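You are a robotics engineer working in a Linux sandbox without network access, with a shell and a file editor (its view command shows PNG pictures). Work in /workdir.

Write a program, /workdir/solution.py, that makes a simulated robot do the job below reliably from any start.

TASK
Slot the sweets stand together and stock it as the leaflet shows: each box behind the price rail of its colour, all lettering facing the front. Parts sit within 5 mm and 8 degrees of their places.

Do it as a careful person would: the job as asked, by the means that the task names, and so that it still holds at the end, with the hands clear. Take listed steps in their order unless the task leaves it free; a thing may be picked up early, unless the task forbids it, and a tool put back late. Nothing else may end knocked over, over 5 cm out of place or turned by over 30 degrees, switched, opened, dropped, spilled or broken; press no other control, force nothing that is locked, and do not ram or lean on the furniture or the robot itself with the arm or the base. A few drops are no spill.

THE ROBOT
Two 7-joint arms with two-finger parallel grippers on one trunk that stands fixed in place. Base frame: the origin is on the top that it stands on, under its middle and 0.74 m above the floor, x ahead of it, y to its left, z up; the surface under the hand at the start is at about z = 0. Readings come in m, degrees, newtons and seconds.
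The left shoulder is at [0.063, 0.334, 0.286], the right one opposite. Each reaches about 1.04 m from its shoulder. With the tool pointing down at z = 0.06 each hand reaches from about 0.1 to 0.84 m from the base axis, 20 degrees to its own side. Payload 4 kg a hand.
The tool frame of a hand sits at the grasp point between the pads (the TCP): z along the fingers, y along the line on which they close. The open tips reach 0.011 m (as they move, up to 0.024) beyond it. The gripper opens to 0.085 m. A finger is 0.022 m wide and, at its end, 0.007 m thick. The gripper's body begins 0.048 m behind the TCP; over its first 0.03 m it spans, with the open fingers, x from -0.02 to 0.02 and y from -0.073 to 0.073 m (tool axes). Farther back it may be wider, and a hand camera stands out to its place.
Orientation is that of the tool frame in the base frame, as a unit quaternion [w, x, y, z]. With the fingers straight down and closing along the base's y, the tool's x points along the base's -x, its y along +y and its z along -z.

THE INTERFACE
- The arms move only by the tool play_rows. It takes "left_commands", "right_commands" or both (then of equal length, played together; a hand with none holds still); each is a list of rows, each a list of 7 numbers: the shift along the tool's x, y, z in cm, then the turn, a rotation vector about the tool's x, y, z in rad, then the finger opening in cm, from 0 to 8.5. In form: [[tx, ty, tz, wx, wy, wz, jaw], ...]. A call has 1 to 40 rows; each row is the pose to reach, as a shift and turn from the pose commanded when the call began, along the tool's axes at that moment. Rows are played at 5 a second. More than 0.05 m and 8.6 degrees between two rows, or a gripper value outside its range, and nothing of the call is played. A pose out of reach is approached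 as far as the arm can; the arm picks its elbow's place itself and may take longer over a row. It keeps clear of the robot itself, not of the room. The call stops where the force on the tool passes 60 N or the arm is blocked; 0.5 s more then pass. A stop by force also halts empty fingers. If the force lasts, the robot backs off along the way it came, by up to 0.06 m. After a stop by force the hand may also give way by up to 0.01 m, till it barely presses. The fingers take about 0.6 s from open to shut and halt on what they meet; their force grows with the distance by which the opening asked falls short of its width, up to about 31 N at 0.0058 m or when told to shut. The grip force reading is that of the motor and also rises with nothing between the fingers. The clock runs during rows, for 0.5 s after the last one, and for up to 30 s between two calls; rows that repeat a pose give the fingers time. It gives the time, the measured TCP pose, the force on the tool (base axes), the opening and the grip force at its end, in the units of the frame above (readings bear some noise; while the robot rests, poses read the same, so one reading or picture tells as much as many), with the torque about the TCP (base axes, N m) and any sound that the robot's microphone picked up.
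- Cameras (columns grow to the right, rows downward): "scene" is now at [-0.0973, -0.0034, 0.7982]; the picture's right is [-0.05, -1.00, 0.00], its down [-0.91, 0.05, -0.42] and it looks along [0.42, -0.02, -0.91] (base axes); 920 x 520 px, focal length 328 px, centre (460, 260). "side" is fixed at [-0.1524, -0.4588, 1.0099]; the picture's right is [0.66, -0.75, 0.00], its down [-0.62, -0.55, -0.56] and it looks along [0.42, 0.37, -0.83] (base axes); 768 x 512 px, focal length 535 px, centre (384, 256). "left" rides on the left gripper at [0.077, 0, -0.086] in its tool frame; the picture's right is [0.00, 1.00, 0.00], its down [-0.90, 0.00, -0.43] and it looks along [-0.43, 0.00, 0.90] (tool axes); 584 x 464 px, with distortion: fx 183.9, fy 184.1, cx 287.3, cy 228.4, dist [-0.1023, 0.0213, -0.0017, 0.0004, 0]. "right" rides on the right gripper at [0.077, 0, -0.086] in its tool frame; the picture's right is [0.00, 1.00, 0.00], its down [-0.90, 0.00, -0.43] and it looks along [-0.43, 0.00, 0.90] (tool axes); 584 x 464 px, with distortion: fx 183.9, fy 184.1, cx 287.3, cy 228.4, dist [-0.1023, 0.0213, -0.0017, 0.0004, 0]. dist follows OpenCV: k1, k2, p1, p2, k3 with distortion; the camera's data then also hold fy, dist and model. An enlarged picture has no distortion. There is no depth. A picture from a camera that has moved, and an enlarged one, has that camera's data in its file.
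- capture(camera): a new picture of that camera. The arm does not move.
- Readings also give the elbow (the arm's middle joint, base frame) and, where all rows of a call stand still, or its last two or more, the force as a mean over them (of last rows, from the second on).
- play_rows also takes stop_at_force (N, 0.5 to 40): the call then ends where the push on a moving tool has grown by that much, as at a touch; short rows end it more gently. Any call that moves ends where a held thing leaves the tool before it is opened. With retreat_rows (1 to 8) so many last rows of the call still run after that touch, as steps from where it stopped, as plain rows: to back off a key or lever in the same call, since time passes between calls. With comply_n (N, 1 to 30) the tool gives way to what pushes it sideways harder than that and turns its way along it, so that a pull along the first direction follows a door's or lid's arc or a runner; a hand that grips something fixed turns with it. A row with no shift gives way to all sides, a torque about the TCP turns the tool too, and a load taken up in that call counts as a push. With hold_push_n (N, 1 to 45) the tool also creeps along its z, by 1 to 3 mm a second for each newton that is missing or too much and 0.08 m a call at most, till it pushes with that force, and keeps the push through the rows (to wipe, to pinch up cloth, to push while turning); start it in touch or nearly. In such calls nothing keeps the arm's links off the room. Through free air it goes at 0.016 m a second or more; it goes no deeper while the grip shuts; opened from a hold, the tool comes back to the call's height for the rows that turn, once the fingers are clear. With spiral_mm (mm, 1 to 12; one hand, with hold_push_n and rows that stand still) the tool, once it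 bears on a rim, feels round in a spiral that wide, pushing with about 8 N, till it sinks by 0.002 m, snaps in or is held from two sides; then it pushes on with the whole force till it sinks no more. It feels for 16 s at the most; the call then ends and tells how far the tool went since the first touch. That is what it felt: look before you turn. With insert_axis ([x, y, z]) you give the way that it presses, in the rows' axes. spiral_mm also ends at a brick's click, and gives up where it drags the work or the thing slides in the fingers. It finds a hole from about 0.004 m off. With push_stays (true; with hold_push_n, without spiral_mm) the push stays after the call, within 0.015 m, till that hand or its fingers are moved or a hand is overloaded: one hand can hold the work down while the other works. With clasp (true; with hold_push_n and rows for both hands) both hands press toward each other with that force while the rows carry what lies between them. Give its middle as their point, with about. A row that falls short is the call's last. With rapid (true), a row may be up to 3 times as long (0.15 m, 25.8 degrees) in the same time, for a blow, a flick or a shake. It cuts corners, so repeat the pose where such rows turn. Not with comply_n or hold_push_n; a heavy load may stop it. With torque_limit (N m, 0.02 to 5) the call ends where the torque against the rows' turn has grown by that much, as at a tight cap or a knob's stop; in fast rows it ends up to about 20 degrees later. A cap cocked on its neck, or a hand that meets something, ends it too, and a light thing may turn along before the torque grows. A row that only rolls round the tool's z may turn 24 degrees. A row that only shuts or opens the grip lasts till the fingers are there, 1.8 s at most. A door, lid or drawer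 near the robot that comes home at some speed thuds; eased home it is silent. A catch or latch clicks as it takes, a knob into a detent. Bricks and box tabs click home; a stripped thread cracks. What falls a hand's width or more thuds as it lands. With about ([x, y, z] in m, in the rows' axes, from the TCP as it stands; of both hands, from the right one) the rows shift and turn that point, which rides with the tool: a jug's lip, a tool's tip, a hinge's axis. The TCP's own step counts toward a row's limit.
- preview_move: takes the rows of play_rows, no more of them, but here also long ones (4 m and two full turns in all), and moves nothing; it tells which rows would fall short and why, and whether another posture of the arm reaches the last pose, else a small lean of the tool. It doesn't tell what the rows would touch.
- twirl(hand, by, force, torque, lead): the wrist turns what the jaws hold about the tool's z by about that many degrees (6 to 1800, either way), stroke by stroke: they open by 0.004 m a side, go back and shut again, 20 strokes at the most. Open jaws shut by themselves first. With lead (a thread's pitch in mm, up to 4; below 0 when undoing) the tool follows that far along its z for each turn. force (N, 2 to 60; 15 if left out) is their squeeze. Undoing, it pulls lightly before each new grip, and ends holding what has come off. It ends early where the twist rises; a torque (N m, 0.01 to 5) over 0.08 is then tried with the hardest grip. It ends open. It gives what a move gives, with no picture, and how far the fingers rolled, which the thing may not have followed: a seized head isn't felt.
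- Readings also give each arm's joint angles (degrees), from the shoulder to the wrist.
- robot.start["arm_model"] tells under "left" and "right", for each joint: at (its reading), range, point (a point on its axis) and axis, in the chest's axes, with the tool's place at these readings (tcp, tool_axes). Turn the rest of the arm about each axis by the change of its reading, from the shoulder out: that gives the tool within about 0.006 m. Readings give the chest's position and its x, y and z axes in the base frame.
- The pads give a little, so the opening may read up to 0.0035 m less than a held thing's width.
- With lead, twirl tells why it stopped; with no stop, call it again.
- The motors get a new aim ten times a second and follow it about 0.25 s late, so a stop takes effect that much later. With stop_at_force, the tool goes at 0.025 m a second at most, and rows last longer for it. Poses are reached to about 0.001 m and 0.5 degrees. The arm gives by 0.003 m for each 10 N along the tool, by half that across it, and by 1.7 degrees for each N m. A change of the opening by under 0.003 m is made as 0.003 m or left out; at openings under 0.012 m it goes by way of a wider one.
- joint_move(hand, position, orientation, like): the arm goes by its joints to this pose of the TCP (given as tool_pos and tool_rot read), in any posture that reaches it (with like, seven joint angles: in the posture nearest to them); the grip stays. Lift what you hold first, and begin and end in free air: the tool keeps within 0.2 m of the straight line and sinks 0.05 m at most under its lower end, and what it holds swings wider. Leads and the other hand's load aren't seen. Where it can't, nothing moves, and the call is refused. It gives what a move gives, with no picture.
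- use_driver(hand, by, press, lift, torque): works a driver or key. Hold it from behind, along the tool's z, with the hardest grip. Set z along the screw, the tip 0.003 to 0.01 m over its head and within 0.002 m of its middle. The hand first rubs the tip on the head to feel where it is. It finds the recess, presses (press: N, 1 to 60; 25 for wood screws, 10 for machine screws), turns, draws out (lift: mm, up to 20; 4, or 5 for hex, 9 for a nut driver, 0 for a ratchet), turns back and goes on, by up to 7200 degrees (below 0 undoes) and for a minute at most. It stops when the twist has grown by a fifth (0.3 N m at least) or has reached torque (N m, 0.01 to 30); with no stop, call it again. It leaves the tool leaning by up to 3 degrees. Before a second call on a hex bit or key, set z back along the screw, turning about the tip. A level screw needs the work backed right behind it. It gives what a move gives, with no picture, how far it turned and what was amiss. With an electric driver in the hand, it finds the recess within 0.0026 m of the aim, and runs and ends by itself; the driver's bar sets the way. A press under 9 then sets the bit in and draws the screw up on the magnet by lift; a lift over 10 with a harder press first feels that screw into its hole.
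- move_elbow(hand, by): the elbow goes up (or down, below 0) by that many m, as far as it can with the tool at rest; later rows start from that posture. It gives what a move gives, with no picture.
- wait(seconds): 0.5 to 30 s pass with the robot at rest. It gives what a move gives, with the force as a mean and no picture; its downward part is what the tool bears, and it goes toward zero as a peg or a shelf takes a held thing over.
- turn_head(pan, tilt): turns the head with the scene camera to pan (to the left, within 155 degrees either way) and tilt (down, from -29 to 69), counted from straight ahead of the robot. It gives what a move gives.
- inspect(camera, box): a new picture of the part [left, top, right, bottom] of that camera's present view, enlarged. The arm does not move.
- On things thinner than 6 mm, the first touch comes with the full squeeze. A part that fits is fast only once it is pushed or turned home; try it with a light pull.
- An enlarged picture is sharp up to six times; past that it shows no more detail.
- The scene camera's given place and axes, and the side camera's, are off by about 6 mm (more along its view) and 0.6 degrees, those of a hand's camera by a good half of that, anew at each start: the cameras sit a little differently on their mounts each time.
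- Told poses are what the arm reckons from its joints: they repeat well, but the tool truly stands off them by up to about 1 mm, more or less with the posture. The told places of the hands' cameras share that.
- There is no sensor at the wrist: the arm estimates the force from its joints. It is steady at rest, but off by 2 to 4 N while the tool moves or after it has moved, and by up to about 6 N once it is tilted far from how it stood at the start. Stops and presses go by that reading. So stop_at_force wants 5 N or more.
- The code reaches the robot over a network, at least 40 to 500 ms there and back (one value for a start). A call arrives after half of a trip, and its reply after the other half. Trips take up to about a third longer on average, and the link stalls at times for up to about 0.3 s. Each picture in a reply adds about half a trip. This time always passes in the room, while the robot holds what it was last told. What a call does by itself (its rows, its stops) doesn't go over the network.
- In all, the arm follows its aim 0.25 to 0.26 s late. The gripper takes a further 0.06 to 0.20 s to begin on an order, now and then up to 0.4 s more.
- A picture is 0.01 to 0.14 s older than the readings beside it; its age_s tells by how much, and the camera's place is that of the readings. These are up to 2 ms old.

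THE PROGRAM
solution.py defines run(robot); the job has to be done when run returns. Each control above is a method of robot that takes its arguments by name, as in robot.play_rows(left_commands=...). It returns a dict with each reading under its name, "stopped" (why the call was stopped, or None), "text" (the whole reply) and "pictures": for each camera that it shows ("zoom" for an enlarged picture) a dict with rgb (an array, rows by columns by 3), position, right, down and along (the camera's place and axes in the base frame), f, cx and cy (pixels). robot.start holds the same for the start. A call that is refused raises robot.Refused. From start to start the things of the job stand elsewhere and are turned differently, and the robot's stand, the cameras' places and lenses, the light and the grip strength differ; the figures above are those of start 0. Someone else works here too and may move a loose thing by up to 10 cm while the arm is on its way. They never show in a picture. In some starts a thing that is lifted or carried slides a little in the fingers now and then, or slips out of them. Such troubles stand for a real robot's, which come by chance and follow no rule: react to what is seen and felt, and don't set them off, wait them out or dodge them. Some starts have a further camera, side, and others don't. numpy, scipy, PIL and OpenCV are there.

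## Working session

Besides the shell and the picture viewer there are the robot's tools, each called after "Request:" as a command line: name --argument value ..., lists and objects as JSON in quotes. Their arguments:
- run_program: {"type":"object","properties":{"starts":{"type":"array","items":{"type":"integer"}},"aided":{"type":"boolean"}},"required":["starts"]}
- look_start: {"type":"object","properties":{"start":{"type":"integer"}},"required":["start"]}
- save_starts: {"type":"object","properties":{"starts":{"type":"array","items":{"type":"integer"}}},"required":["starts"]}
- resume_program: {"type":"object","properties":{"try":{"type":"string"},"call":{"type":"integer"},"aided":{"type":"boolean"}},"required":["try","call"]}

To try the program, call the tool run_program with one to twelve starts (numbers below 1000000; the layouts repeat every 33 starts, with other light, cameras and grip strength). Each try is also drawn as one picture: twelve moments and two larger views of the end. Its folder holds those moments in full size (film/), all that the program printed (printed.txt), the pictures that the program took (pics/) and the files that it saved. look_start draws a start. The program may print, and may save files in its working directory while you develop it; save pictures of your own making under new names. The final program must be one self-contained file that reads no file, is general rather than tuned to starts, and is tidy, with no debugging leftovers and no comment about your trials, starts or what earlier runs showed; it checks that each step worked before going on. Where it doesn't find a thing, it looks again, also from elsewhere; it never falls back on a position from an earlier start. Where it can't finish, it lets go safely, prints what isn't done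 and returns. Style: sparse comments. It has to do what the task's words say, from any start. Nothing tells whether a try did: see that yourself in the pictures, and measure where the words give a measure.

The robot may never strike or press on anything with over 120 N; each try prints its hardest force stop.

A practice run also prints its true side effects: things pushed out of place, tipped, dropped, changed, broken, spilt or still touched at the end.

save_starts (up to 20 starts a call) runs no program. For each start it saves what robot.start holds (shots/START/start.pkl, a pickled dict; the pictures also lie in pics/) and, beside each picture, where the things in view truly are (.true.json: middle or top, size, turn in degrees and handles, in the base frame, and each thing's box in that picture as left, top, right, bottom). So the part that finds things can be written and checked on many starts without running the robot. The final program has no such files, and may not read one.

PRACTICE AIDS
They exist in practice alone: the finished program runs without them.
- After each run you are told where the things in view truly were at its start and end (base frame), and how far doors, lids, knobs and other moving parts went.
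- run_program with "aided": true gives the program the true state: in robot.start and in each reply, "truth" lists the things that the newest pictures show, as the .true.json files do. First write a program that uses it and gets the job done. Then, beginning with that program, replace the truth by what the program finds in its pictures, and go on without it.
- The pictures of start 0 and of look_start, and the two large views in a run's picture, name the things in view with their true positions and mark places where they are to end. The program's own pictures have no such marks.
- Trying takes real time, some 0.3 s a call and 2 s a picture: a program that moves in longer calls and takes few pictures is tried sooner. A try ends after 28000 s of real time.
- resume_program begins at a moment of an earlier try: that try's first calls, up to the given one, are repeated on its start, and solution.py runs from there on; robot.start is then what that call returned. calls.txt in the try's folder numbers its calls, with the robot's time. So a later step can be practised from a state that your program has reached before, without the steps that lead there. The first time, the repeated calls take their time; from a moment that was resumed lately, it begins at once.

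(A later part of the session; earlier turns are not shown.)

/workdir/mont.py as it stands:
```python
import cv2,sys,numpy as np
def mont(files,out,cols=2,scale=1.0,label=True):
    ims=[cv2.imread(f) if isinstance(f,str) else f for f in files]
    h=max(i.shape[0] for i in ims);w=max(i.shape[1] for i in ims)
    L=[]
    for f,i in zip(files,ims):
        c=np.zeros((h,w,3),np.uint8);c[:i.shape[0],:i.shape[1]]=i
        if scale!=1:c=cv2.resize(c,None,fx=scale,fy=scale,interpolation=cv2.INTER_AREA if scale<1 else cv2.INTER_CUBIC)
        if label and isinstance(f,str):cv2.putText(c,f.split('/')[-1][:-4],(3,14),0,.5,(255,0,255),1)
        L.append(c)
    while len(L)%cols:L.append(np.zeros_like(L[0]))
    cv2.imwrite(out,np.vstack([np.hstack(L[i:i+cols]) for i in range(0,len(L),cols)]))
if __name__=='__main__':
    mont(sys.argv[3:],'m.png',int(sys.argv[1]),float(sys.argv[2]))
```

View /workdir/m.png

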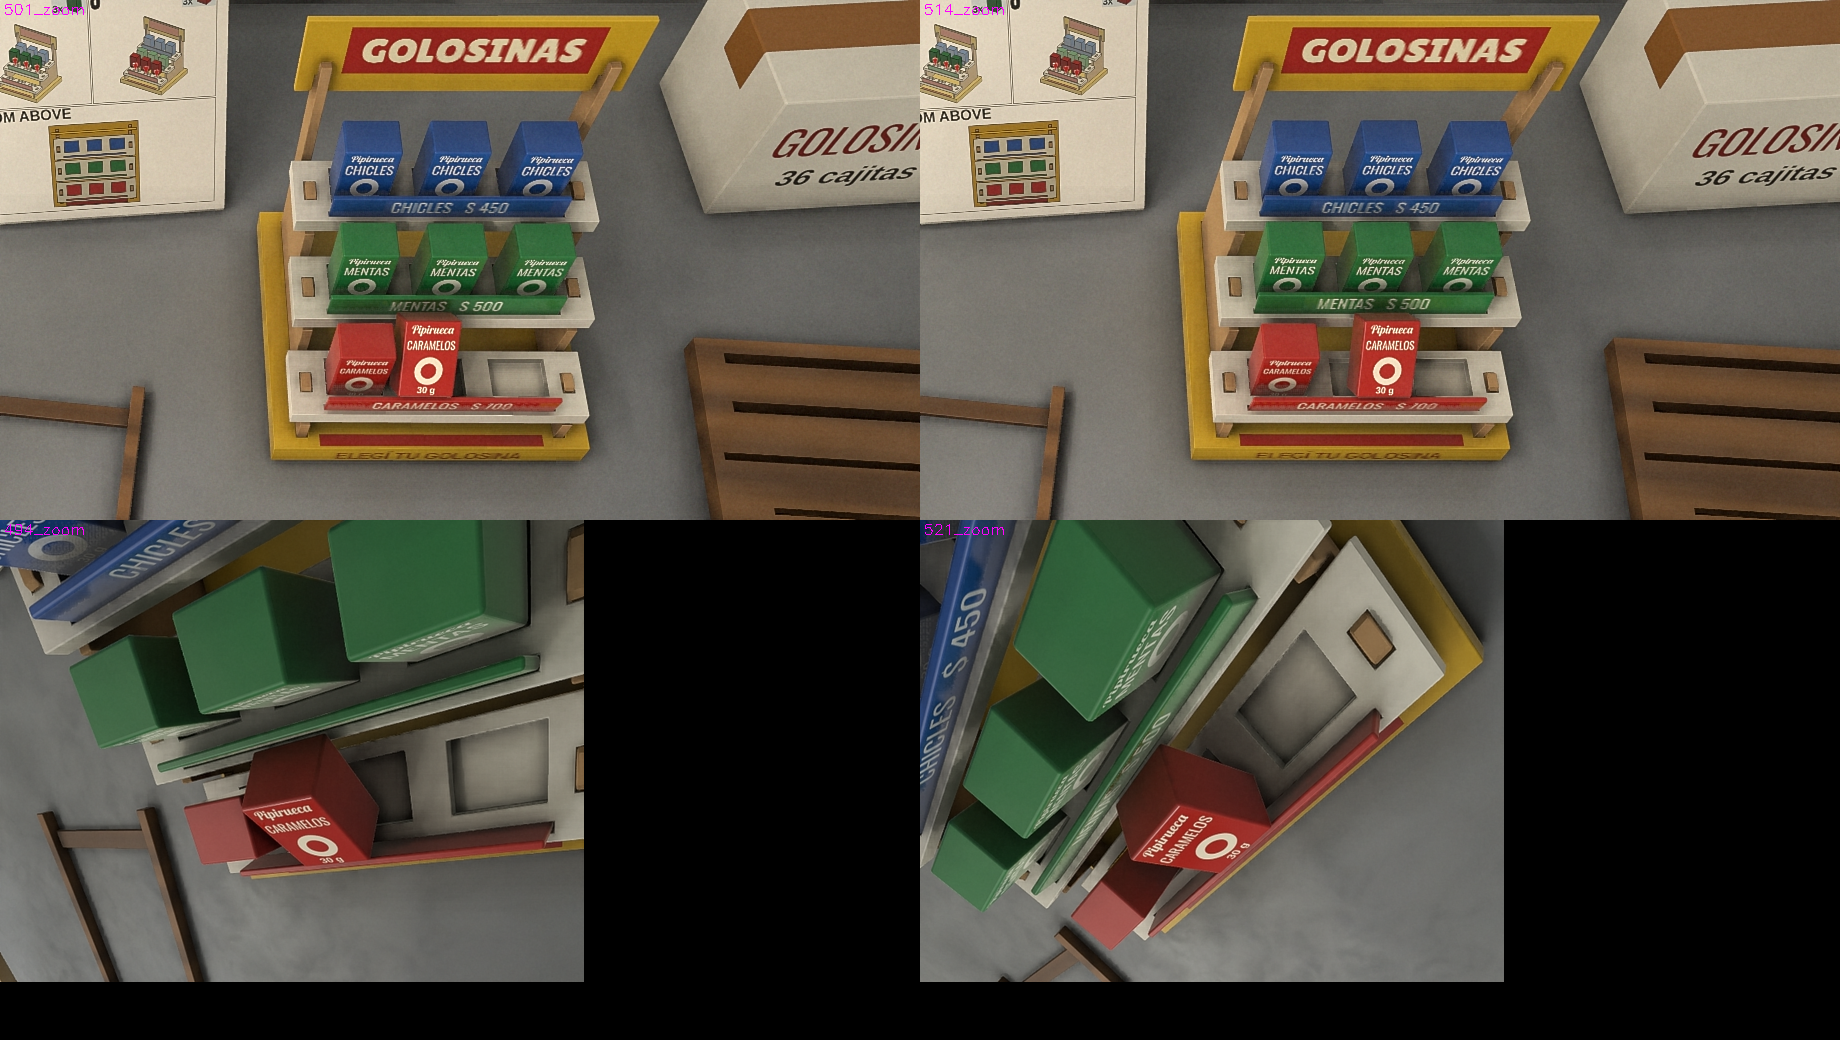

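```bash
cd /workdir && cat src/p4_plan.py
```

```text
# ---------------------------------------------------------------- planning

HOVER = 60.
Way = namedtuple('Way', 'cost goal lean posture')
TILTS = ((0, 0.), (15, 2.), (-15, 2.), (30, 5.), (-30, 5.), (45, 10.), (-45, 10.))


def along_y(offsets, heights):
    return [((0, y, z), abs(y) / 12 + 2 * i) for y in offsets for i, z in enumerate(heights)]


# For each kind: the closing axis, the width there, openings to come with, the one to leave with, fingertip spots.
HOLDS = {
    'side': [(Y, 8, (24,), 22, [((34, 0, 78), 0), ((29, 0, 76), 1), ((40, 0, 80), 1), ((-12, 0, 46), 8)], 0)],
    'shelf': [(X, 56, (70, 64), 66, along_y((0, 18, -18, 36, -36, 54, -54, 70, -70), (-2.5, 2.5, 6.)), 0)],
    'header': [(X, 5, (22,), 18, along_y((0, 30, -30, 60, -60), (28, 38)), 0)],
    'rail': [(X, 4, (20, 14), 13, along_y((0, 20, -20, 40, -40, 60, -60, 72, -72), (12,)), 0)],
    'box': [(Y, 40, (54, 47), 48, along_y((0,), (28, 34, 42)), 0), (X, 30, (44, 37), 37, along_y((0,), (36, 44)), 6)],
}
# Further holds, from any side, on parts that have fallen: the closing axis, the width there, spots midway in the part.
LENGTHWISE = (0, 24, -24, 48, -48, 70, -70)
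SPARE_HOLDS = {
    'side': [(X, 22, [(POST_X, 0, 125), (POST_X, 0, 155)]), (Z, 66, [(-35, 0, 33)]), (Z, 45, [(-72, 0, 22.5)]),
             (Y, 8, [(x, 0, 18) for x in (-80, -30, 30, 80)] + [(88, 0, 70), (88, 0, 150)])],
    'shelf': [(axis, width, [(0, y, 6) for y in (*LENGTHWISE, 92, -92)]) for axis, width in ((X, 56), (Z, 12))],
    'header': [(Z, 62, [(0, y, 31) for y in LENGTHWISE]), (X, 5, [(0, y, 31) for y in (*LENGTHWISE, 95, -95)])],
    'rail': [(axis, width, [(0, y, 13) for y in LENGTHWISE]) for axis, width in ((Z, 26), (X, 4))],
    'box': [*((axis, width, [(0, 0, z) for z in (15, 28, 41)]) for axis, width in ((Y, 40), (X, 30))),
            (Z, 56, [(0, 0, 28)])],
}


class Grasp:
    """A pose of the tool in a part's frame: its fingertips at the spot, coming along down and then tilted."""

    def __init__(self, spot, axis, down, tilt, width, openings, release, cost, askew=0):
        R = np.array([np.cross(axis, down), axis, down]).T
        self.G = pose(spot) @ turn(axis, tilt) @ pose(R=R) @ shift(z=-tip_reach(width))
        self.width, self.openings, self.release, self.cost, self.askew = width, openings, release, cost, askew


def grasps(kind):
    for axis, width, openings, release, spots, extra in HOLDS[kind]:
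        for (spot, price), (tilt, toll), sign in itertools.product(spots, TILTS, (1, -1)):
            lift = 9 * np.sin(np.radians(abs(tilt))) if kind in ('shelf', 'rail') else 0
            yield Grasp(spot + lift * Z, sign * axis, -Z, tilt, width, openings, release, extra + price + toll)


def spare_grasps(kind):
    """Thin parts that lean are also taken askew, by two opposite corners of their section."""
    shape = SHAPES[kind]
    for axis, width, spots in SPARE_HOLDS[kind]:
        for down, spot, (tilt, toll), sign in itertools.product((X, Y, Z, -X, -Y, -Z), spots, TILTS, (1, -1)):
            half = abs(down) @ shape.size / 2
            if down @ axis or abs(tilt) > 6 * half:
                continue
            depth = min(half - .4, 5) - 11 * np.sin(np.radians(abs(tilt))) * (half < 14)
            cost = norm(spot - shape.centre) / 16 + toll * (1 + 2 * (half < 5))
            for short in (0, 3, 8, 11) if half > 12 else (0, 3 if half > 5 else 1.2):
                yield Grasp(spot + (depth - short) * down, sign * axis, down, tilt, width, (width + 14, width + 8),
                            width + 12, cost + short * (1 + 4 * (half < 5)))
            for askew, short in itertools.product((8, -8, 16, -16, 24, -24), (0, 1, 2)) if half < 7 else ():
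                R = turn(np.cross(down, axis), askew)[:3, :3]
                across = width * (R @ axis @ axis) + 2 * half * abs(R @ axis @ down)
                tips = spot + (depth - short) * down + np.sign(askew) * (width * axis - across * R @ axis) / 2
                yield Grasp(tips, sign * R @ axis, R @ down, tilt, across, (across + 14, across + 8), width + 12,
                            cost + 3 + abs(askew) / 8 + 2 * short, abs(askew))


GRASPS = {kind: sorted(grasps(kind), key=lambda g: g.cost) for kind in HOLDS}
SPARE_GRASPS = {kind: sorted(spare_grasps(kind), key=lambda g: g.cost) for kind in HOLDS}


class Room:
    """What an arm has to keep clear of."""

    def __init__(self, solid, spheres, clutter, right_limit):
        self.solid, self.spheres, self.clutter, self.right_limit = solid, spheres, clutter, right_limit

    def hand_gap(self, hand, enough=8.):
        gap = min(hand.gap(self.solid, enough), hand.gap_to_spheres(self.spheres) - 8, hand.corners()[:, 2].min() + 3)
        near = self.clutter[norm(self.clutter[:, :2] - hand.c[:, :2].mean(0), axis=1) < 150]
        return min(gap, hand.distance(near).min(initial=np.inf))

    def arm_gaps(self, arm, q):
        S = arm.kin.spheres(q)
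        moving, outer = S[:, 10:].reshape(-1, 4), S[:, 22:].reshape(-1, 4)
        return np.r_[(self.solid.distance(moving[:, :3]) - moving[:, 3]).min(1), sphere_gaps(moving, self.spheres),
                     sphere_gaps(outer, S[0, :9]), (moving[:, 1:3] - moving[:, 3:]).min(0) - (self.right_limit, 0)]


def own_gap(arm, q, hand):
    return hand.gap_to_spheres(arm.kin.spheres(q)[0, :9])


def stances(arm, room, T, up, width):
    """Postures that hover over the tool pose T and can come straight down to it, with their costs."""
    if not arm.kin.spans(T):
        return []
    high = arm.kin.postures(pose(HOVER * up) @ T)
    if not len(high) or own_gap(arm, high[0], hand_solid(width).at([T, pose(HOVER * up) @ T])) < 14:
        return []
    low, ok = arm.kin.solve(T, high)
    margin = np.minimum(arm.kin.margin(high), arm.kin.margin(low))
    out = []
    for a, b, spare in zip(high[ok], low[ok], margin[ok]):
        gap = room.arm_gaps(arm, [a, b]).min() if spare > 4 else 0
        if gap > 12:
            out.append((max(0, 22 - spare) / 2 + abs(a[2]) / 25 + max(0, 45 - gap) / 6 + max(0, 18 - abs(b[5])) / 3, a))
    return out


def travel(a, b):
    return abs(a - b).max() / 50


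class Plan:
    """How an arm takes a part, and the seat that it is for or else the place where it is set aside."""

    def __init__(self, cost, part, arm, grasp, opening, pick, way):
        self.cost, self.part, self.arm, self.grasp, self.opening, self.pick = cost, part, arm, grasp, opening, pick
        self.way, self.seat, self.rest = way, None, None


def crowding(gap):
    return 1.5 * max(0, 6 - gap)


def upward(part, grasp):
    """The way in which a part is lifted."""
    if not part.fallen():
        return part.T[:3, 2]
    closing = (part.T @ grasp.G)[:3, 1]
    return unit(Z - closing[2] * closing)


def pick_gap(room, part, grasp, opening):
    T, up = part.T @ grasp.G, upward(part, grasp)
    hand = hand_solid(opening).at([pose(h * up) @ T for h in (0, 25, HOVER)])
    if hand.gap(part.solid(), 3.) < 2.9:
        return 0
    return room.hand_gap(Solid.join([hand, hand_solid(grasp.width).at(T)]).at(shift(z=2. * part.fallen())))


def place_gap(room, T, grasp):
    way = [shift(z=h) @ T for h in (0, 25, HOVER)]
    return room.hand_gap(Solid.join([hand_solid(grasp.release).at(way), hand_solid(grasp.width).at(T)]))


def hands_gap(part, G, held, grasp):
    """The gap between a hand that holds the part at G and one that takes it over by the grasp."""
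    taking = hand_solid(grasp.openings[0]).at([grasp.G @ shift(z=-h) for h in (0, 25, HOVER)])
    if norm(apply(G, WRIST) - apply(grasp.G, WRIST)) < 260 or taking.gap(part.shape.solid, 3.) < 2.9:
        return 0
    giving = hand_solid(held.release).at([G @ shift(z=-h) for h in (0, 25, HOVER)])
    return Solid.join([giving, hand_solid(held.width).at(G)]).gap(
        Solid.join([taking, hand_solid(grasp.width).at(grasp.G)]), 14.)


def best_place(arm, room, goals, grasp, G, origins, least=2.5):
    """The cheapest way to one of the goals for a part that is held at G."""
    options = []
    for goal, leans in goals:
        for lean in leans:
            T = goal @ turn(Y, -lean) @ G
            gap = place_gap(room, T, grasp) if T[2, 2] < -.55 else 0
            if gap > least:
                blind = 6 * (T[0, 0] > .3)
                options += [Way(crowding(gap) + blind + cost + min(travel(a, b) + c for c, a in origins), goal, lean, b)
                            for cost, b in stances(arm, room, T, Z, grasp.release)]
                break
    return min(options, key=lambda way: way.cost, default=None)


def best_plan(part, choice, rooms, tolls, onward, banned):
    """The cheapest way for an arm to take the part by a grasp of the choice; onward prices the rest of the way."""
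    best, found = None, 0
    for grasp in choice:
        if best and (grasp.cost + 2 > best.cost or found > 8):
            break
        T = part.T @ grasp.G
        for arm, room in rooms.items():
            if T[2, 2] > -.6 or grasp.askew and abs(T[2, 1]) > .17 or (arm, grasp) in banned or not arm.kin.spans(T):
                continue
            gap, opening = max((min(pick_gap(room, part, grasp, w), 6) - 1.5 * i, w)
                               for i, w in enumerate(grasp.openings))
            if gap < (2. if opening == grasp.openings[0] else .5):
                continue
            picks = [(c + travel(arm.q, q) / 2, q) for c, q in stances(arm, room, T, upward(part, grasp), opening)]
            way = onward(arm, room, grasp, picks) if picks else None
            if way:
                found += 1
                cost = grasp.cost + crowding(gap) + way.cost + tolls[arm]
                if not best or cost < best.cost:
                    pick = min(picks, key=lambda p: p[0] + travel(p[1], way.posture))[1]
                    best = Plan(cost, part, arm, grasp, opening, pick, way)
    return best


def escapes(part, room):
    """Level shifts that a part is free to make and that leave room for the fingers, the short and roomy ones first."""
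    solid, scenery, found = part.solid(), room.solid, []
    tall = scenery.corners()[:, 2].reshape(-1, 8).max(1) > solid.corners()[:, 2].min() + 3
    walls = Solid(scenery.c[tall], scenery.R[tall], scenery.h[tall])
    holds = [hand_solid(g.openings[0]).at(shift(z=2) @ part.T @ g.G) for g in SPARE_GRASPS[part.kind]
             if (part.T @ g.G)[2, 2] < -.8 and not g.askew][:120:3]
    for angle in range(0, 360, 10):
        for length in range(20, 201, 20):
            move = turn(Z, angle)[:3, 0] * length
            if solid.at([pose(move * (1 - k / length)) for k in (0, 10)]).gap(walls) < min(solid.gap(walls), 0) - 2:
                break
            roomy = np.mean([hand.at(pose(move)).gap(walls, 8.) > 7 for hand in holds] or [0])
            found += [(length / 100 - np.sqrt(roomy) + RANDOM.uniform(0, .5), move)] * bool(roomy)
    return [move for _, move in sorted(found, key=lambda r: r[0])]


def presses(arm, room, part, move):
    """Costs, hovering postures and tool poses for pressing on the top of a part while it makes the move."""
    solid, hand, found = part.solid(), hand_solid(0), []
    middle, along = np.average(solid.c, 0, solid.h.prod(1)), part.T[:3, part.shape.size.argmax()]
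    bearing = np.degrees(np.arctan2(along[1], along[0]))
    stages = ((HOVER, 0), (25, 0), (3, 0), (3, .3), (3, .6), (3, 1), (30, 1))
    for offset, aside in itertools.product((0, 35, -35, 65, -65), (0, 7, -7)):
        top = middle + offset * along + aside * unit(np.cross(Z, along)) + 300 * Z
        spot = top - 400 * Z * solid.entry(top, (top - 400 * Z)[None])[0]
        for (tilt, toll), yaw in itertools.product(TILTS[:5], range(0, 360, 30) if spot[2] > 0 else ()):
            lift = 11 * np.sin(np.radians(abs(tilt)))
            T = flat(*spot + lift * Z, bearing + yaw) @ turn(Y, 180 + tilt) @ shift(z=-tip_reach(0))
            way = [shift(z=h) @ pose(share * move) @ T for h, share in stages]
            if arm.kin.spans(T) and (gap := room.hand_gap(hand.at(way))) > 2.5:
                for cost, q in stances(arm, room, T, Z, 0):
                    end, ok = arm.kin.solve(way[-2], q)
                    if ok[0] and arm.kin.margin(end)[0] > 8 and room.arm_gaps(arm, end).min() > 12:
                        found.append((cost + toll + crowding(gap) + abs(offset) / 12 + travel(arm.q, q) / 2, q, T))
        if len(found) > 20:
            break
    return found


def sweep_gaps(arm, room, q):
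    """The least gap to each obstacle over the postures."""
    T = arm.kin.forward(q)[0]
    load = [hand_solid(max(arm.width, arm.jaw))] + ([arm.held.shape.solid.at(arm.grip)] if arm.held else [])
    hand = Solid.join(load).at(T)
    return np.r_[hand.gaps(room.solid, 30.), hand.distance(room.spheres[:, :3]).min(0) - room.spheres[:, 3] - 5,
                 hand.corners()[:, 1:].min(0) - (room.right_limit, 12), own_gap(arm, q[0], hand), room.arm_gaps(arm, q)]


def free_swing(arm, room, a, b, least=8.):
    """Whether the swing keeps well off each obstacle, or at any rate as far as its ends do."""
    q = np.linspace(a, b, int(abs(a - b).max() / 2.5) + 2)
    ends = sweep_gaps(arm, room, q[[0, -1]])
    return ends.min() >= least and (sweep_gaps(arm, room, q) >= np.minimum(22, ends - 2)).all()


def legs(arm, a, b):
    """The swing from a to b, cut so that the tool keeps near a straight line on each leg."""
    P = arm.kin.forward(np.linspace(a, b, 13))[0][:, :3, 3]
    stray = norm(P - np.linspace(P[0], P[-1], 13), axis=1).max()
    if stray < 140 and P[:, 2].min() > min(P[0, 2], P[-1, 2]) - 30:
        return [b]
    return legs(arm, a, (a + b) / 2) + legs(arm, (a + b) / 2, b)


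def glide(arm, room, postures):
    """Rows that follow the swing as far as the arm is fit for them, and whether they will do in place of it."""
    stops = [arm.q, *postures]
    q = np.vstack([np.linspace(a, b, int(abs(a - b).max() * 2) + 2) for a, b in zip(stops, stops[1:])])
    T = arm.kin.forward(q)[0]
    turns = Rotation.from_matrix(T[:-1, :3, :3].transpose(0, 2, 1) @ T[1:, :3, :3]).magnitude()
    done = np.cumsum(np.r_[0, np.maximum(norm(np.diff(T[:, :3, 3], axis=0), axis=1) / 40, np.degrees(turns) / 7.2)])
    n = int(np.ceil(done[-1]))
    picks = np.searchsorted(done, done[-1] * (np.arange(n) + .5) / n).tolist() + [len(q) - 1]
    way = [arm.q]
    for i in picks:
        nearest, ok = arm.kin.solve(T[i], way[-1])
        if not ok[0] or arm.kin.margin(nearest)[0] < 4 or room.arm_gaps(arm, nearest).min() < 8:
            return list(T[picks[:len(way) - 1]]), False
        way.append(nearest[0])
    way = np.array(way)
    return list(T[picks]), (abs(way[-1] - q[-1]).max() < 22 and arm.kin.margin(way).min() > 12
                            and abs(np.diff(way, axis=0)).max() < 16 and room.arm_gaps(arm, way).min() > 35)


def raised(arm, room, q):
    """Heights to which the hand can rise straight from the posture, with the postures there."""
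    out, T = [(0, q)], arm.kin.forward(q)[0][0]
    for h in (50, 100, 160, 230, 300):
        higher, ok = arm.kin.solve(shift(z=h) @ T, out[-1][1])
        pair = np.linspace(out[-1][1], higher[0], 4)
        if not ok[0] or arm.kin.margin(higher)[0] < 5 or \
                (sweep_gaps(arm, room, pair) < np.minimum(8, sweep_gaps(arm, room, pair[:1]) - 1.5)).any():
            break
        out.append((h, higher[0]))
    return out


def route(arm, room, goal):
    """How far to rise first, the postures to swing through, and how far to sink at the end."""
    if free_swing(arm, room, arm.q, goal):
        return 0, legs(arm, arm.q, goal), 0
    pairs = sorted(itertools.product(raised(arm, room, arm.q), raised(arm, room, goal)), key=lambda p: p[0][0] + p[1][0])
    for least in (8., -np.inf):
        for (rise, a), (sink, b) in pairs:
            if free_swing(arm, room, a, b, least):
                return rise, legs(arm, a, b), sink
    for attempt in range(300):
        (rise, a), (sink, b) = pairs[-1 - RANDOM.integers(min(len(pairs), 8))]
        mix = RANDOM.uniform(size=7)
        via = (a * mix + b * (1 - mix) + RANDOM.uniform(size=7) * (0, -30, 0, -25, 0, 25, 0)
               + RANDOM.normal(size=7) * attempt / 12)
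        if arm.kin.margin(via)[0] > 5 and sweep_gaps(arm, room, via[None]).min() > 25 \
                and free_swing(arm, room, a, via, -np.inf) and free_swing(arm, room, via, b, -np.inf):
            return rise, legs(arm, a, via) + legs(arm, via, b), sink
    raise Setback(f'no free way for the {arm.name} arm')
```

```bash
cd /workdir && P=runs/018_start21/pics; python3 mont.py 5 .42 $P/{629,636,637,643,644,647,651,657,663,666,674,692,707,714,715,758,759,762,766,774}_zoom.png
```

```text
(no output)
```

View /workdir/m.png

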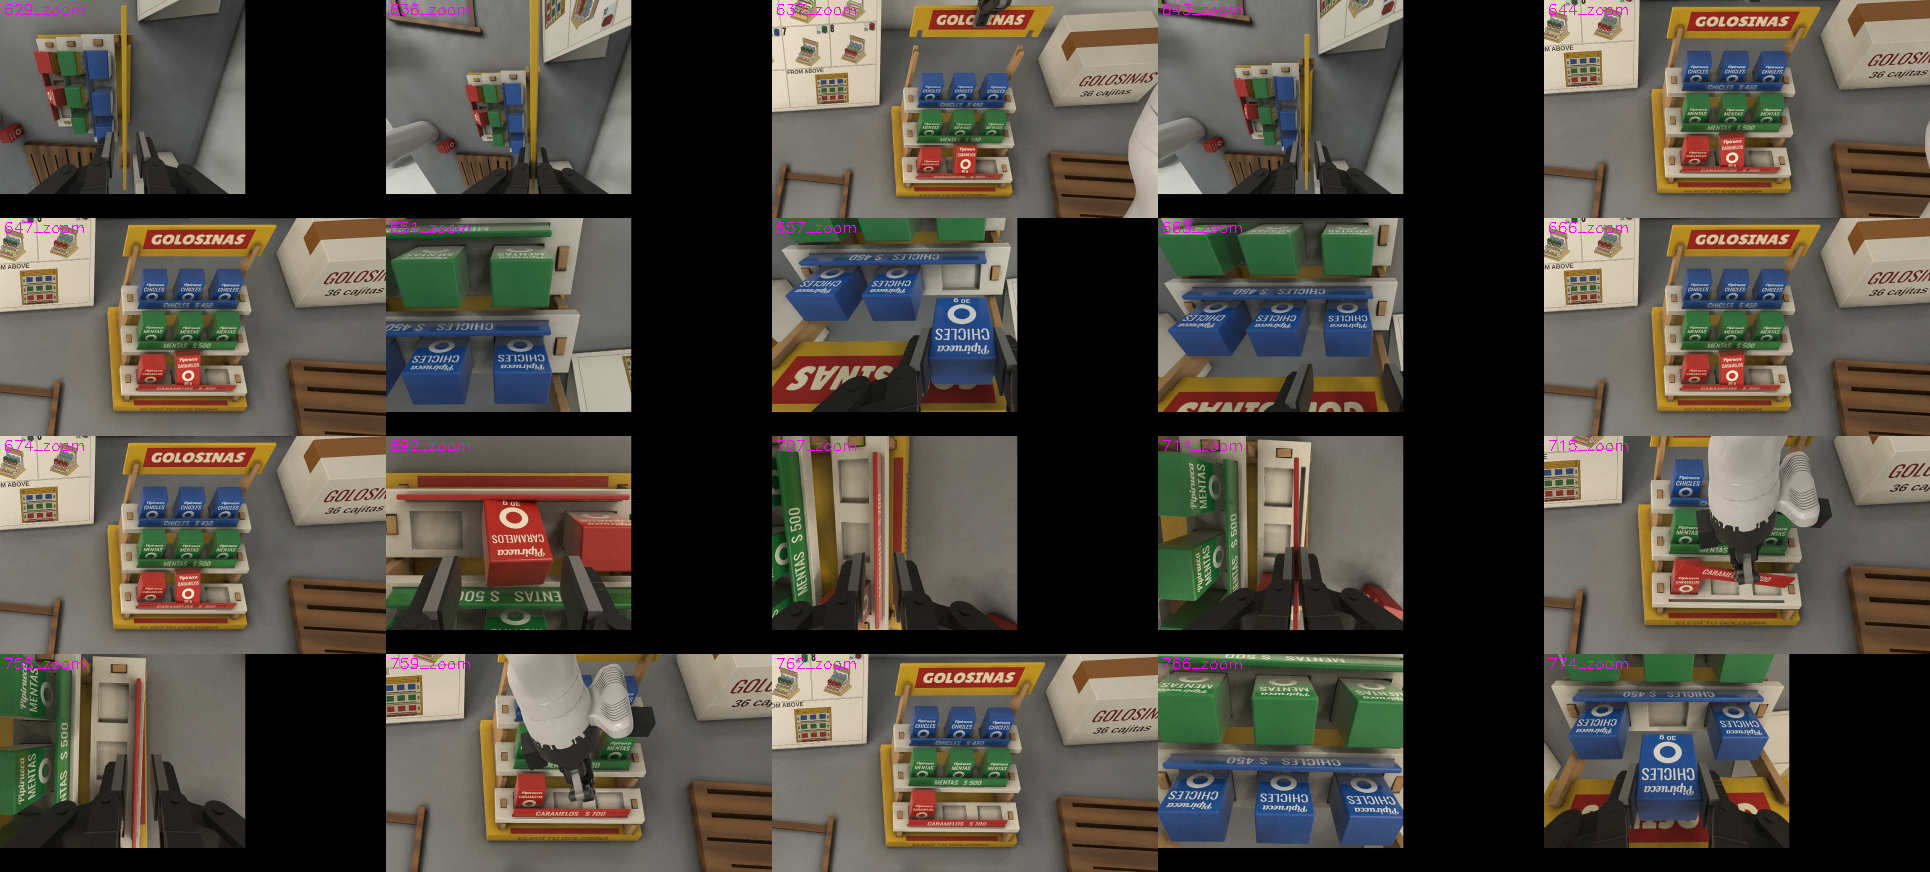

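```bash
cd /workdir && sed -n 1,290p src/p1_geom.py
```

```text
"""Assembles and stocks the sweets stand. Lengths are in mm, angles in degrees, poses are 4x4 matrices."""
import itertools
import time
from collections import namedtuple
from contextlib import suppress

import cv2
import numpy as np
from numpy.linalg import inv, norm
from scipy import ndimage
from scipy.spatial.transform import Rotation

HANDS = ('left', 'right')
X, Y, Z = np.eye(3)
RANDOM = np.random.default_rng(0)


# ---------------------------------------------------------------- geometry

def pose(p=(0, 0, 0), R=None):
    T = np.eye(4)
    T[:3, 3] = p
    if R is not None:
        T[:3, :3] = R
    return T


def shift(x=0., y=0., z=0.):
    return pose((x, y, z))


def turn(axis, angle):
    return pose(R=Rotation.from_rotvec(np.radians(angle) * np.asarray(axis, float)).as_matrix())


def twist(v):
    """Pose (or poses) from a shift and a rotation vector."""
    v = np.asarray(v, float)
    T = np.zeros(v.shape[:-1] + (4, 4))
    T[..., :3, :3] = Rotation.from_rotvec(np.radians(v[..., 3:])).as_matrix()
    T[..., :3, 3] = v[..., :3]
    T[..., 3, 3] = 1
    return T


def untwist(T):
    return np.r_[T[:3, 3], np.degrees(Rotation.from_matrix(T[:3, :3]).as_rotvec())]


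def apart(A, B):
    v = untwist(inv(A) @ B)
    return norm(v[:3]), norm(v[3:])


def apply(T, P):
    return np.asarray(P, float) @ T[:3, :3].T + T[:3, 3]


def unit(v):
    return v / np.maximum(norm(v, axis=-1, keepdims=True), 1e-9)


def aligning(a, b):
    """The least turn that takes the direction a to b."""
    return turn(unit(np.cross(a, b)), np.degrees(np.arctan2(norm(np.cross(a, b)), a @ b)))


def heading(T):
    return np.degrees(np.arctan2(T[1, 0] - T[0, 1], T[0, 0] + T[1, 1]))


def flat(x, y, z, yaw):
    return shift(x, y, z) @ turn(Z, yaw)


def chain(a, b, n):
    """Spheres (x, y, z, radius) from a to b."""
    return np.linspace(np.asarray(a, float), np.asarray(b, float), n, axis=-2)


class Solid:
    """A set of oriented boxes."""

    def __init__(self, c, R, h):
        self.c, self.R, self.h = c, R, h

    @classmethod
    def of(cls, *spans):
        s = np.array(spans, float).reshape(-1, 3, 2)
        return cls(s.mean(2), np.tile(np.eye(3), (len(s), 1, 1)), abs(s[..., 1] - s[..., 0]) / 2)

    @classmethod
    def join(cls, solids):
        solids = [cls.of(), *solids]
        return cls(*(np.concatenate([getattr(s, k) for s in solids]) for k in 'cRh'))

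    def at(self, T):
        T = np.reshape(T, (-1, 1, 4, 4))
        c = (T[..., :3, :3] @ self.c[..., None])[..., 0] + T[..., :3, 3]
        return Solid(c.reshape(-1, 3), (T[..., :3, :3] @ self.R).reshape(-1, 3, 3), np.tile(self.h, (len(T), 1)))

    def grown(self, by):
        return Solid(self.c, self.R, np.maximum(self.h + by, .1))

    def corners(self):
        signs = np.array(list(itertools.product((-1, 1), repeat=3)))
        return (self.c[:, None] + (signs * self.h[:, None]) @ self.R.transpose(0, 2, 1)).reshape(-1, 3)

    def local(self, P):
        return (P[None] - self.c[:, None]) @ self.R

    def distance(self, P):
        """Signed distance of each point from each box."""
        q = abs(self.local(P)) - self.h[:, None]
        return norm(np.maximum(q, 0), axis=2) + np.minimum(q.max(2), 0)

    def gap_to_spheres(self, S):
        return (self.distance(S[:, :3]) - S[:, 3]).min(initial=np.inf)

    def gaps(self, other, enough=40.):
        """The gap to each of the other's boxes."""
        out = np.full(len(other.c), float(enough))
        j, i = np.nonzero(other.distance(self.c) - norm(self.h, axis=1) < enough)
        if len(i):
            A, B = self.R[i], other.R[j]
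            a, b = A.transpose(0, 2, 1), B.transpose(0, 2, 1)
            axes = np.concatenate([a, b, unit(np.cross(a[:, :, None], b[:, None]).reshape(-1, 9, 3))], 1)
            sep = (abs(axes @ (other.c[j] - self.c[i])[..., None]) - abs(axes @ A) @ self.h[i][..., None]
                   - abs(axes @ B) @ other.h[j][..., None])[..., 0]
            sep[norm(axes, axis=2) < .5] = -np.inf
            np.minimum.at(out, j, sep.max(1))
        return out

    def gap(self, other, enough=40.):
        return self.gaps(other, enough).min(initial=enough)

    def entry(self, eye, P):
        """The share of the way from the eye to each point at which the first box is met."""
        if len(P) > 2000:
            return np.concatenate([self.entry(eye, P[i:i + 2000]) for i in range(0, len(P), 2000)])
        o = self.local(eye[None])
        d = self.local(P) - o
        d = np.where(abs(d) < 1e-9, 1e-9, d)
        mid, half = -o / d, self.h[:, None] / abs(d)
        near, far = (mid - half).max(2), (mid + half).min(2)
        return np.where((near < far) & (near > 0), near, 1).min(0, initial=1)

    def hides(self, eye, P):
        return self.entry(eye, P) < 1

    def skin(self, count):
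        """Points spread evenly over the surface of these upright boxes, and the normals there."""
        areas = np.tile(self.h.prod(1, keepdims=True) / self.h, 2).ravel()
        box, face = np.divmod(RANDOM.choice(len(areas), 6 * count, p=areas / areas.sum()), 6)
        normals = np.vstack([np.eye(3), -np.eye(3)])[face]
        P = self.c[box] + self.h[box] * np.where(normals, normals, RANDOM.uniform(-1, 1, normals.shape))
        outer = np.flatnonzero((self.distance(P + .1 * normals) > 0).all(0) & ((self.distance(P) < .01).argmax(0) == box))
        return P[outer[:count]], normals[outer[:count]]


def spheres_hide(S, eye, P):
    d = P - eye
    length = norm(d, axis=1)
    c = S[:, :3] - eye
    along = np.clip(c @ (d / length[:, None]).T, 0, length)
    return (((c ** 2).sum(1)[:, None] - along ** 2 < S[:, 3:] ** 2) & (along > 0)).any(0)


def sphere_gaps(A, B):
    """The gap from the spheres A to each of the spheres B."""
    return (norm(A[:, None, :3] - B[:, :3], axis=2) - A[:, 3:] - B[:, 3]).min(0)


# ---------------------------------------------------------------- the parts
# Each part's frame is the stand's: x from the front to the back, z up, the origin in the middle of its foot.
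# An edge is its two ends, the normals of its two faces and the widths of those faces.

BASE_TOP, SLOT_DEPTH, SIDE_Y = 22., 12., 98.
STEP_X, STEP_Z, TAB_HEIGHT = (-72., -12., 48.), (30., 66., 102.), 15.
POST_X, POST_TOP, HEADER_FOOT = 91., 200., 170.
SHELF_TOP, GROOVE_X, GROOVE_DEPTH = 12., -21.5, 8.
POCKET_X, POCKET_PITCH, POCKET_DEPTH = 5., 62., 6.
ROW_COLOURS = ('red', 'green', 'blue')


def edge(a, b, n1, n2, w1, w2):
    return np.r_[a, b, n1, n2, w1, w2]


def prism(outline, u, v, thickness):
    """Edges of a plate whose outline runs counter-clockwise in the u-v plane."""
    P = np.array(outline, float) @ [u, v]
    w = np.cross(u, v)
    d = np.roll(P, -1, 0) - P
    n, length, half = np.cross(unit(d), w), norm(d, axis=1), w * thickness / 2
    edges = []
    for i, p in enumerate(P):
        if length[i] > 5:
            edges += [edge(p + s * half, p + d[i] + s * half, n[i], s * w, thickness, 20) for s in (-1, 1)]
        if np.cross(d[i - 1], d[i]) @ w > 0:
            edges.append(edge(p - half, p + half, n[i - 1], n[i], length[i - 1], length[i]))
    return edges


def block(x, y, z, rounded=0.):
    x, z = x / 2 - rounded, z - rounded
    return prism([(-x, rounded), (x, rounded), (x, z), (-x, z)], X, Z, y - 2 * rounded)


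def rim(x0, x1, y0, y1, z, depth):
    """Edges round a recess in a top face; one without depth is a printed patch."""
    P = np.array([(x0, y0, z), (x1, y0, z), (x1, y1, z), (x0, y1, z)], float)
    return [edge(a, b, Z, np.cross(Z, unit(b - a)), 20, depth) for a, b in zip(P, np.roll(P, -1, 0))]


def side_outline():
    out = [(-102, 0), (102, 0), (102, POST_TOP), (96.8, POST_TOP), (94.3, 196), (94.3, 185), (87.7, 185),
           (87.7, 196), (85.2, POST_TOP), (80, POST_TOP), (80, STEP_Z[2])]
    for x, z, below in zip(STEP_X[::-1], STEP_Z[::-1], (STEP_Z[1], STEP_Z[0], None)):
        top = z + TAB_HEIGHT
        out += [(x + 8, z), (x + 8, top - 1.5), (x + 6.5, top), (x - 6.5, top), (x - 8, top - 1.5), (x - 8, z),
                (x - 30, z)] + ([(x - 30, below)] if below else [])
    return out


def header_outline():
    out = [(-115, 0)]
    for y in (-SIDE_Y, SIDE_Y):
        out += [(y - 6.8, 0), (y - 4.8, 3), (y - 4.8, 15), (y + 4.8, 15), (y + 4.8, 3), (y + 6.8, 0)]
    return out + [(115, 0), (115, 62), (-115, 62)]


class Shape:
    def __init__(self, edges, *spans, creased=True):
        self.creased = creased
        self.solid = Solid.of(*spans)
        corners = self.solid.corners()
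        self.size = np.ptp(corners, axis=0)
        self.centre = corners.min(0) + self.size / 2
        self.flips = [pose(self.centre) @ turn(axis, 180) @ pose(-self.centre) for axis in (np.zeros(3), X, Y, Z)]
        self.per_mm = np.r_[1, 1, 1, np.degrees(2.5 / np.sqrt(self.size @ self.size - self.size ** 2))]
        edges = np.array(edges)
        lengths = norm(edges[:, 3:6] - edges[:, :3], axis=1)
        counts = np.clip(np.round(1.4 * np.sqrt(lengths)), 3, 18).astype(int)
        t = np.concatenate([(np.arange(n) + 1) / (n + 1) for n in counts])[:, None]
        e = np.repeat(edges, counts, 0)
        self.points = e[:, :3] * (1 - t) + e[:, 3:6] * t
        self.along = unit(e[:, 3:6] - e[:, :3])
        self.normals = e[:, 6:12].reshape(-1, 2, 3)
        self.widths = e[:, 12:]
        self.index = np.repeat(np.arange(len(edges)), counts)  #D
        self.edges = edges  #D


SHAPES = {
    'base': Shape(block(224, 240, BASE_TOP) + rim(-110, -100, -85, 85, BASE_TOP, 0)
                  + [e for y in (-SIDE_Y, SIDE_Y) for e in rim(-102.7, 102.7, y - 4.6, y + 4.6, BASE_TOP, SLOT_DEPTH)],
                  (-112, 112, -120, 120, 0, BASE_TOP)),
    'side': Shape(prism(side_outline(), X, Z, 8),
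                  *[(x - 30, 102, -4, 4, 0, z) for x, z in zip(STEP_X, STEP_Z)],
                  *[(x - 8, x + 8, -4, 4, z, z + TAB_HEIGHT) for x, z in zip(STEP_X, STEP_Z)],
                  (80, 102, -4, 4, 102, 185), (80, 86, -4, 4, 185, POST_TOP), (96, 102, -4, 4, 185, POST_TOP)),
    'shelf': Shape(block(56, 220, SHELF_TOP) + rim(-24, -19, -85.7, 85.7, SHELF_TOP, GROOVE_DEPTH)
                   + [e for y in (-SIDE_Y, SIDE_Y) for e in rim(-8.7, 8.7, y - 4.75, y + 4.75, SHELF_TOP, SHELF_TOP)]
                   + [e for y in (-POCKET_PITCH, 0, POCKET_PITCH)
                      for e in rim(-11.15, 21.15, y - 21.15, y + 21.15, SHELF_TOP, POCKET_DEPTH)],
                   (-28, 28, -110, 110, 0, SHELF_TOP)),
    'header': Shape(prism(header_outline(), Y, Z, 5), (-2.5, 2.5, -115, 115, 15, 62), (-2.5, 2.5, -91, 91, 0, 15),
                    (-2.5, 2.5, -115, -105, 0, 15), (-2.5, 2.5, 105, 115, 0, 15)),
    'rail': Shape(block(4, 170, 26), (-2, 2, -85, 85, 0, 26)),
    'box': Shape(block(30, 40, 56, .45), (-15, 15, -20, 20, 0, 56), creased=False),
    'carton': Shape(block(146, 198, 126), (-73, 73, -99, 99, 0, 126), creased=False),
    'leaflet': Shape(block(3, 420, 310), (-1.5, 60, -210, 210, 0, 310), creased=False),
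}


class Part:
    def __init__(self, kind, colour, T):
        self.kind, self.colour, self.T = kind, colour, T
        self.shape = SHAPES[kind]
        self.seat, self.stray, self.amount = None, False, 0

    def __str__(self):
        return f'{self.colour} {self.kind}'

    def solid(self):
        return self.shape.solid.at(self.T)

    def centre(self):
        return apply(self.T, self.shape.centre)
```

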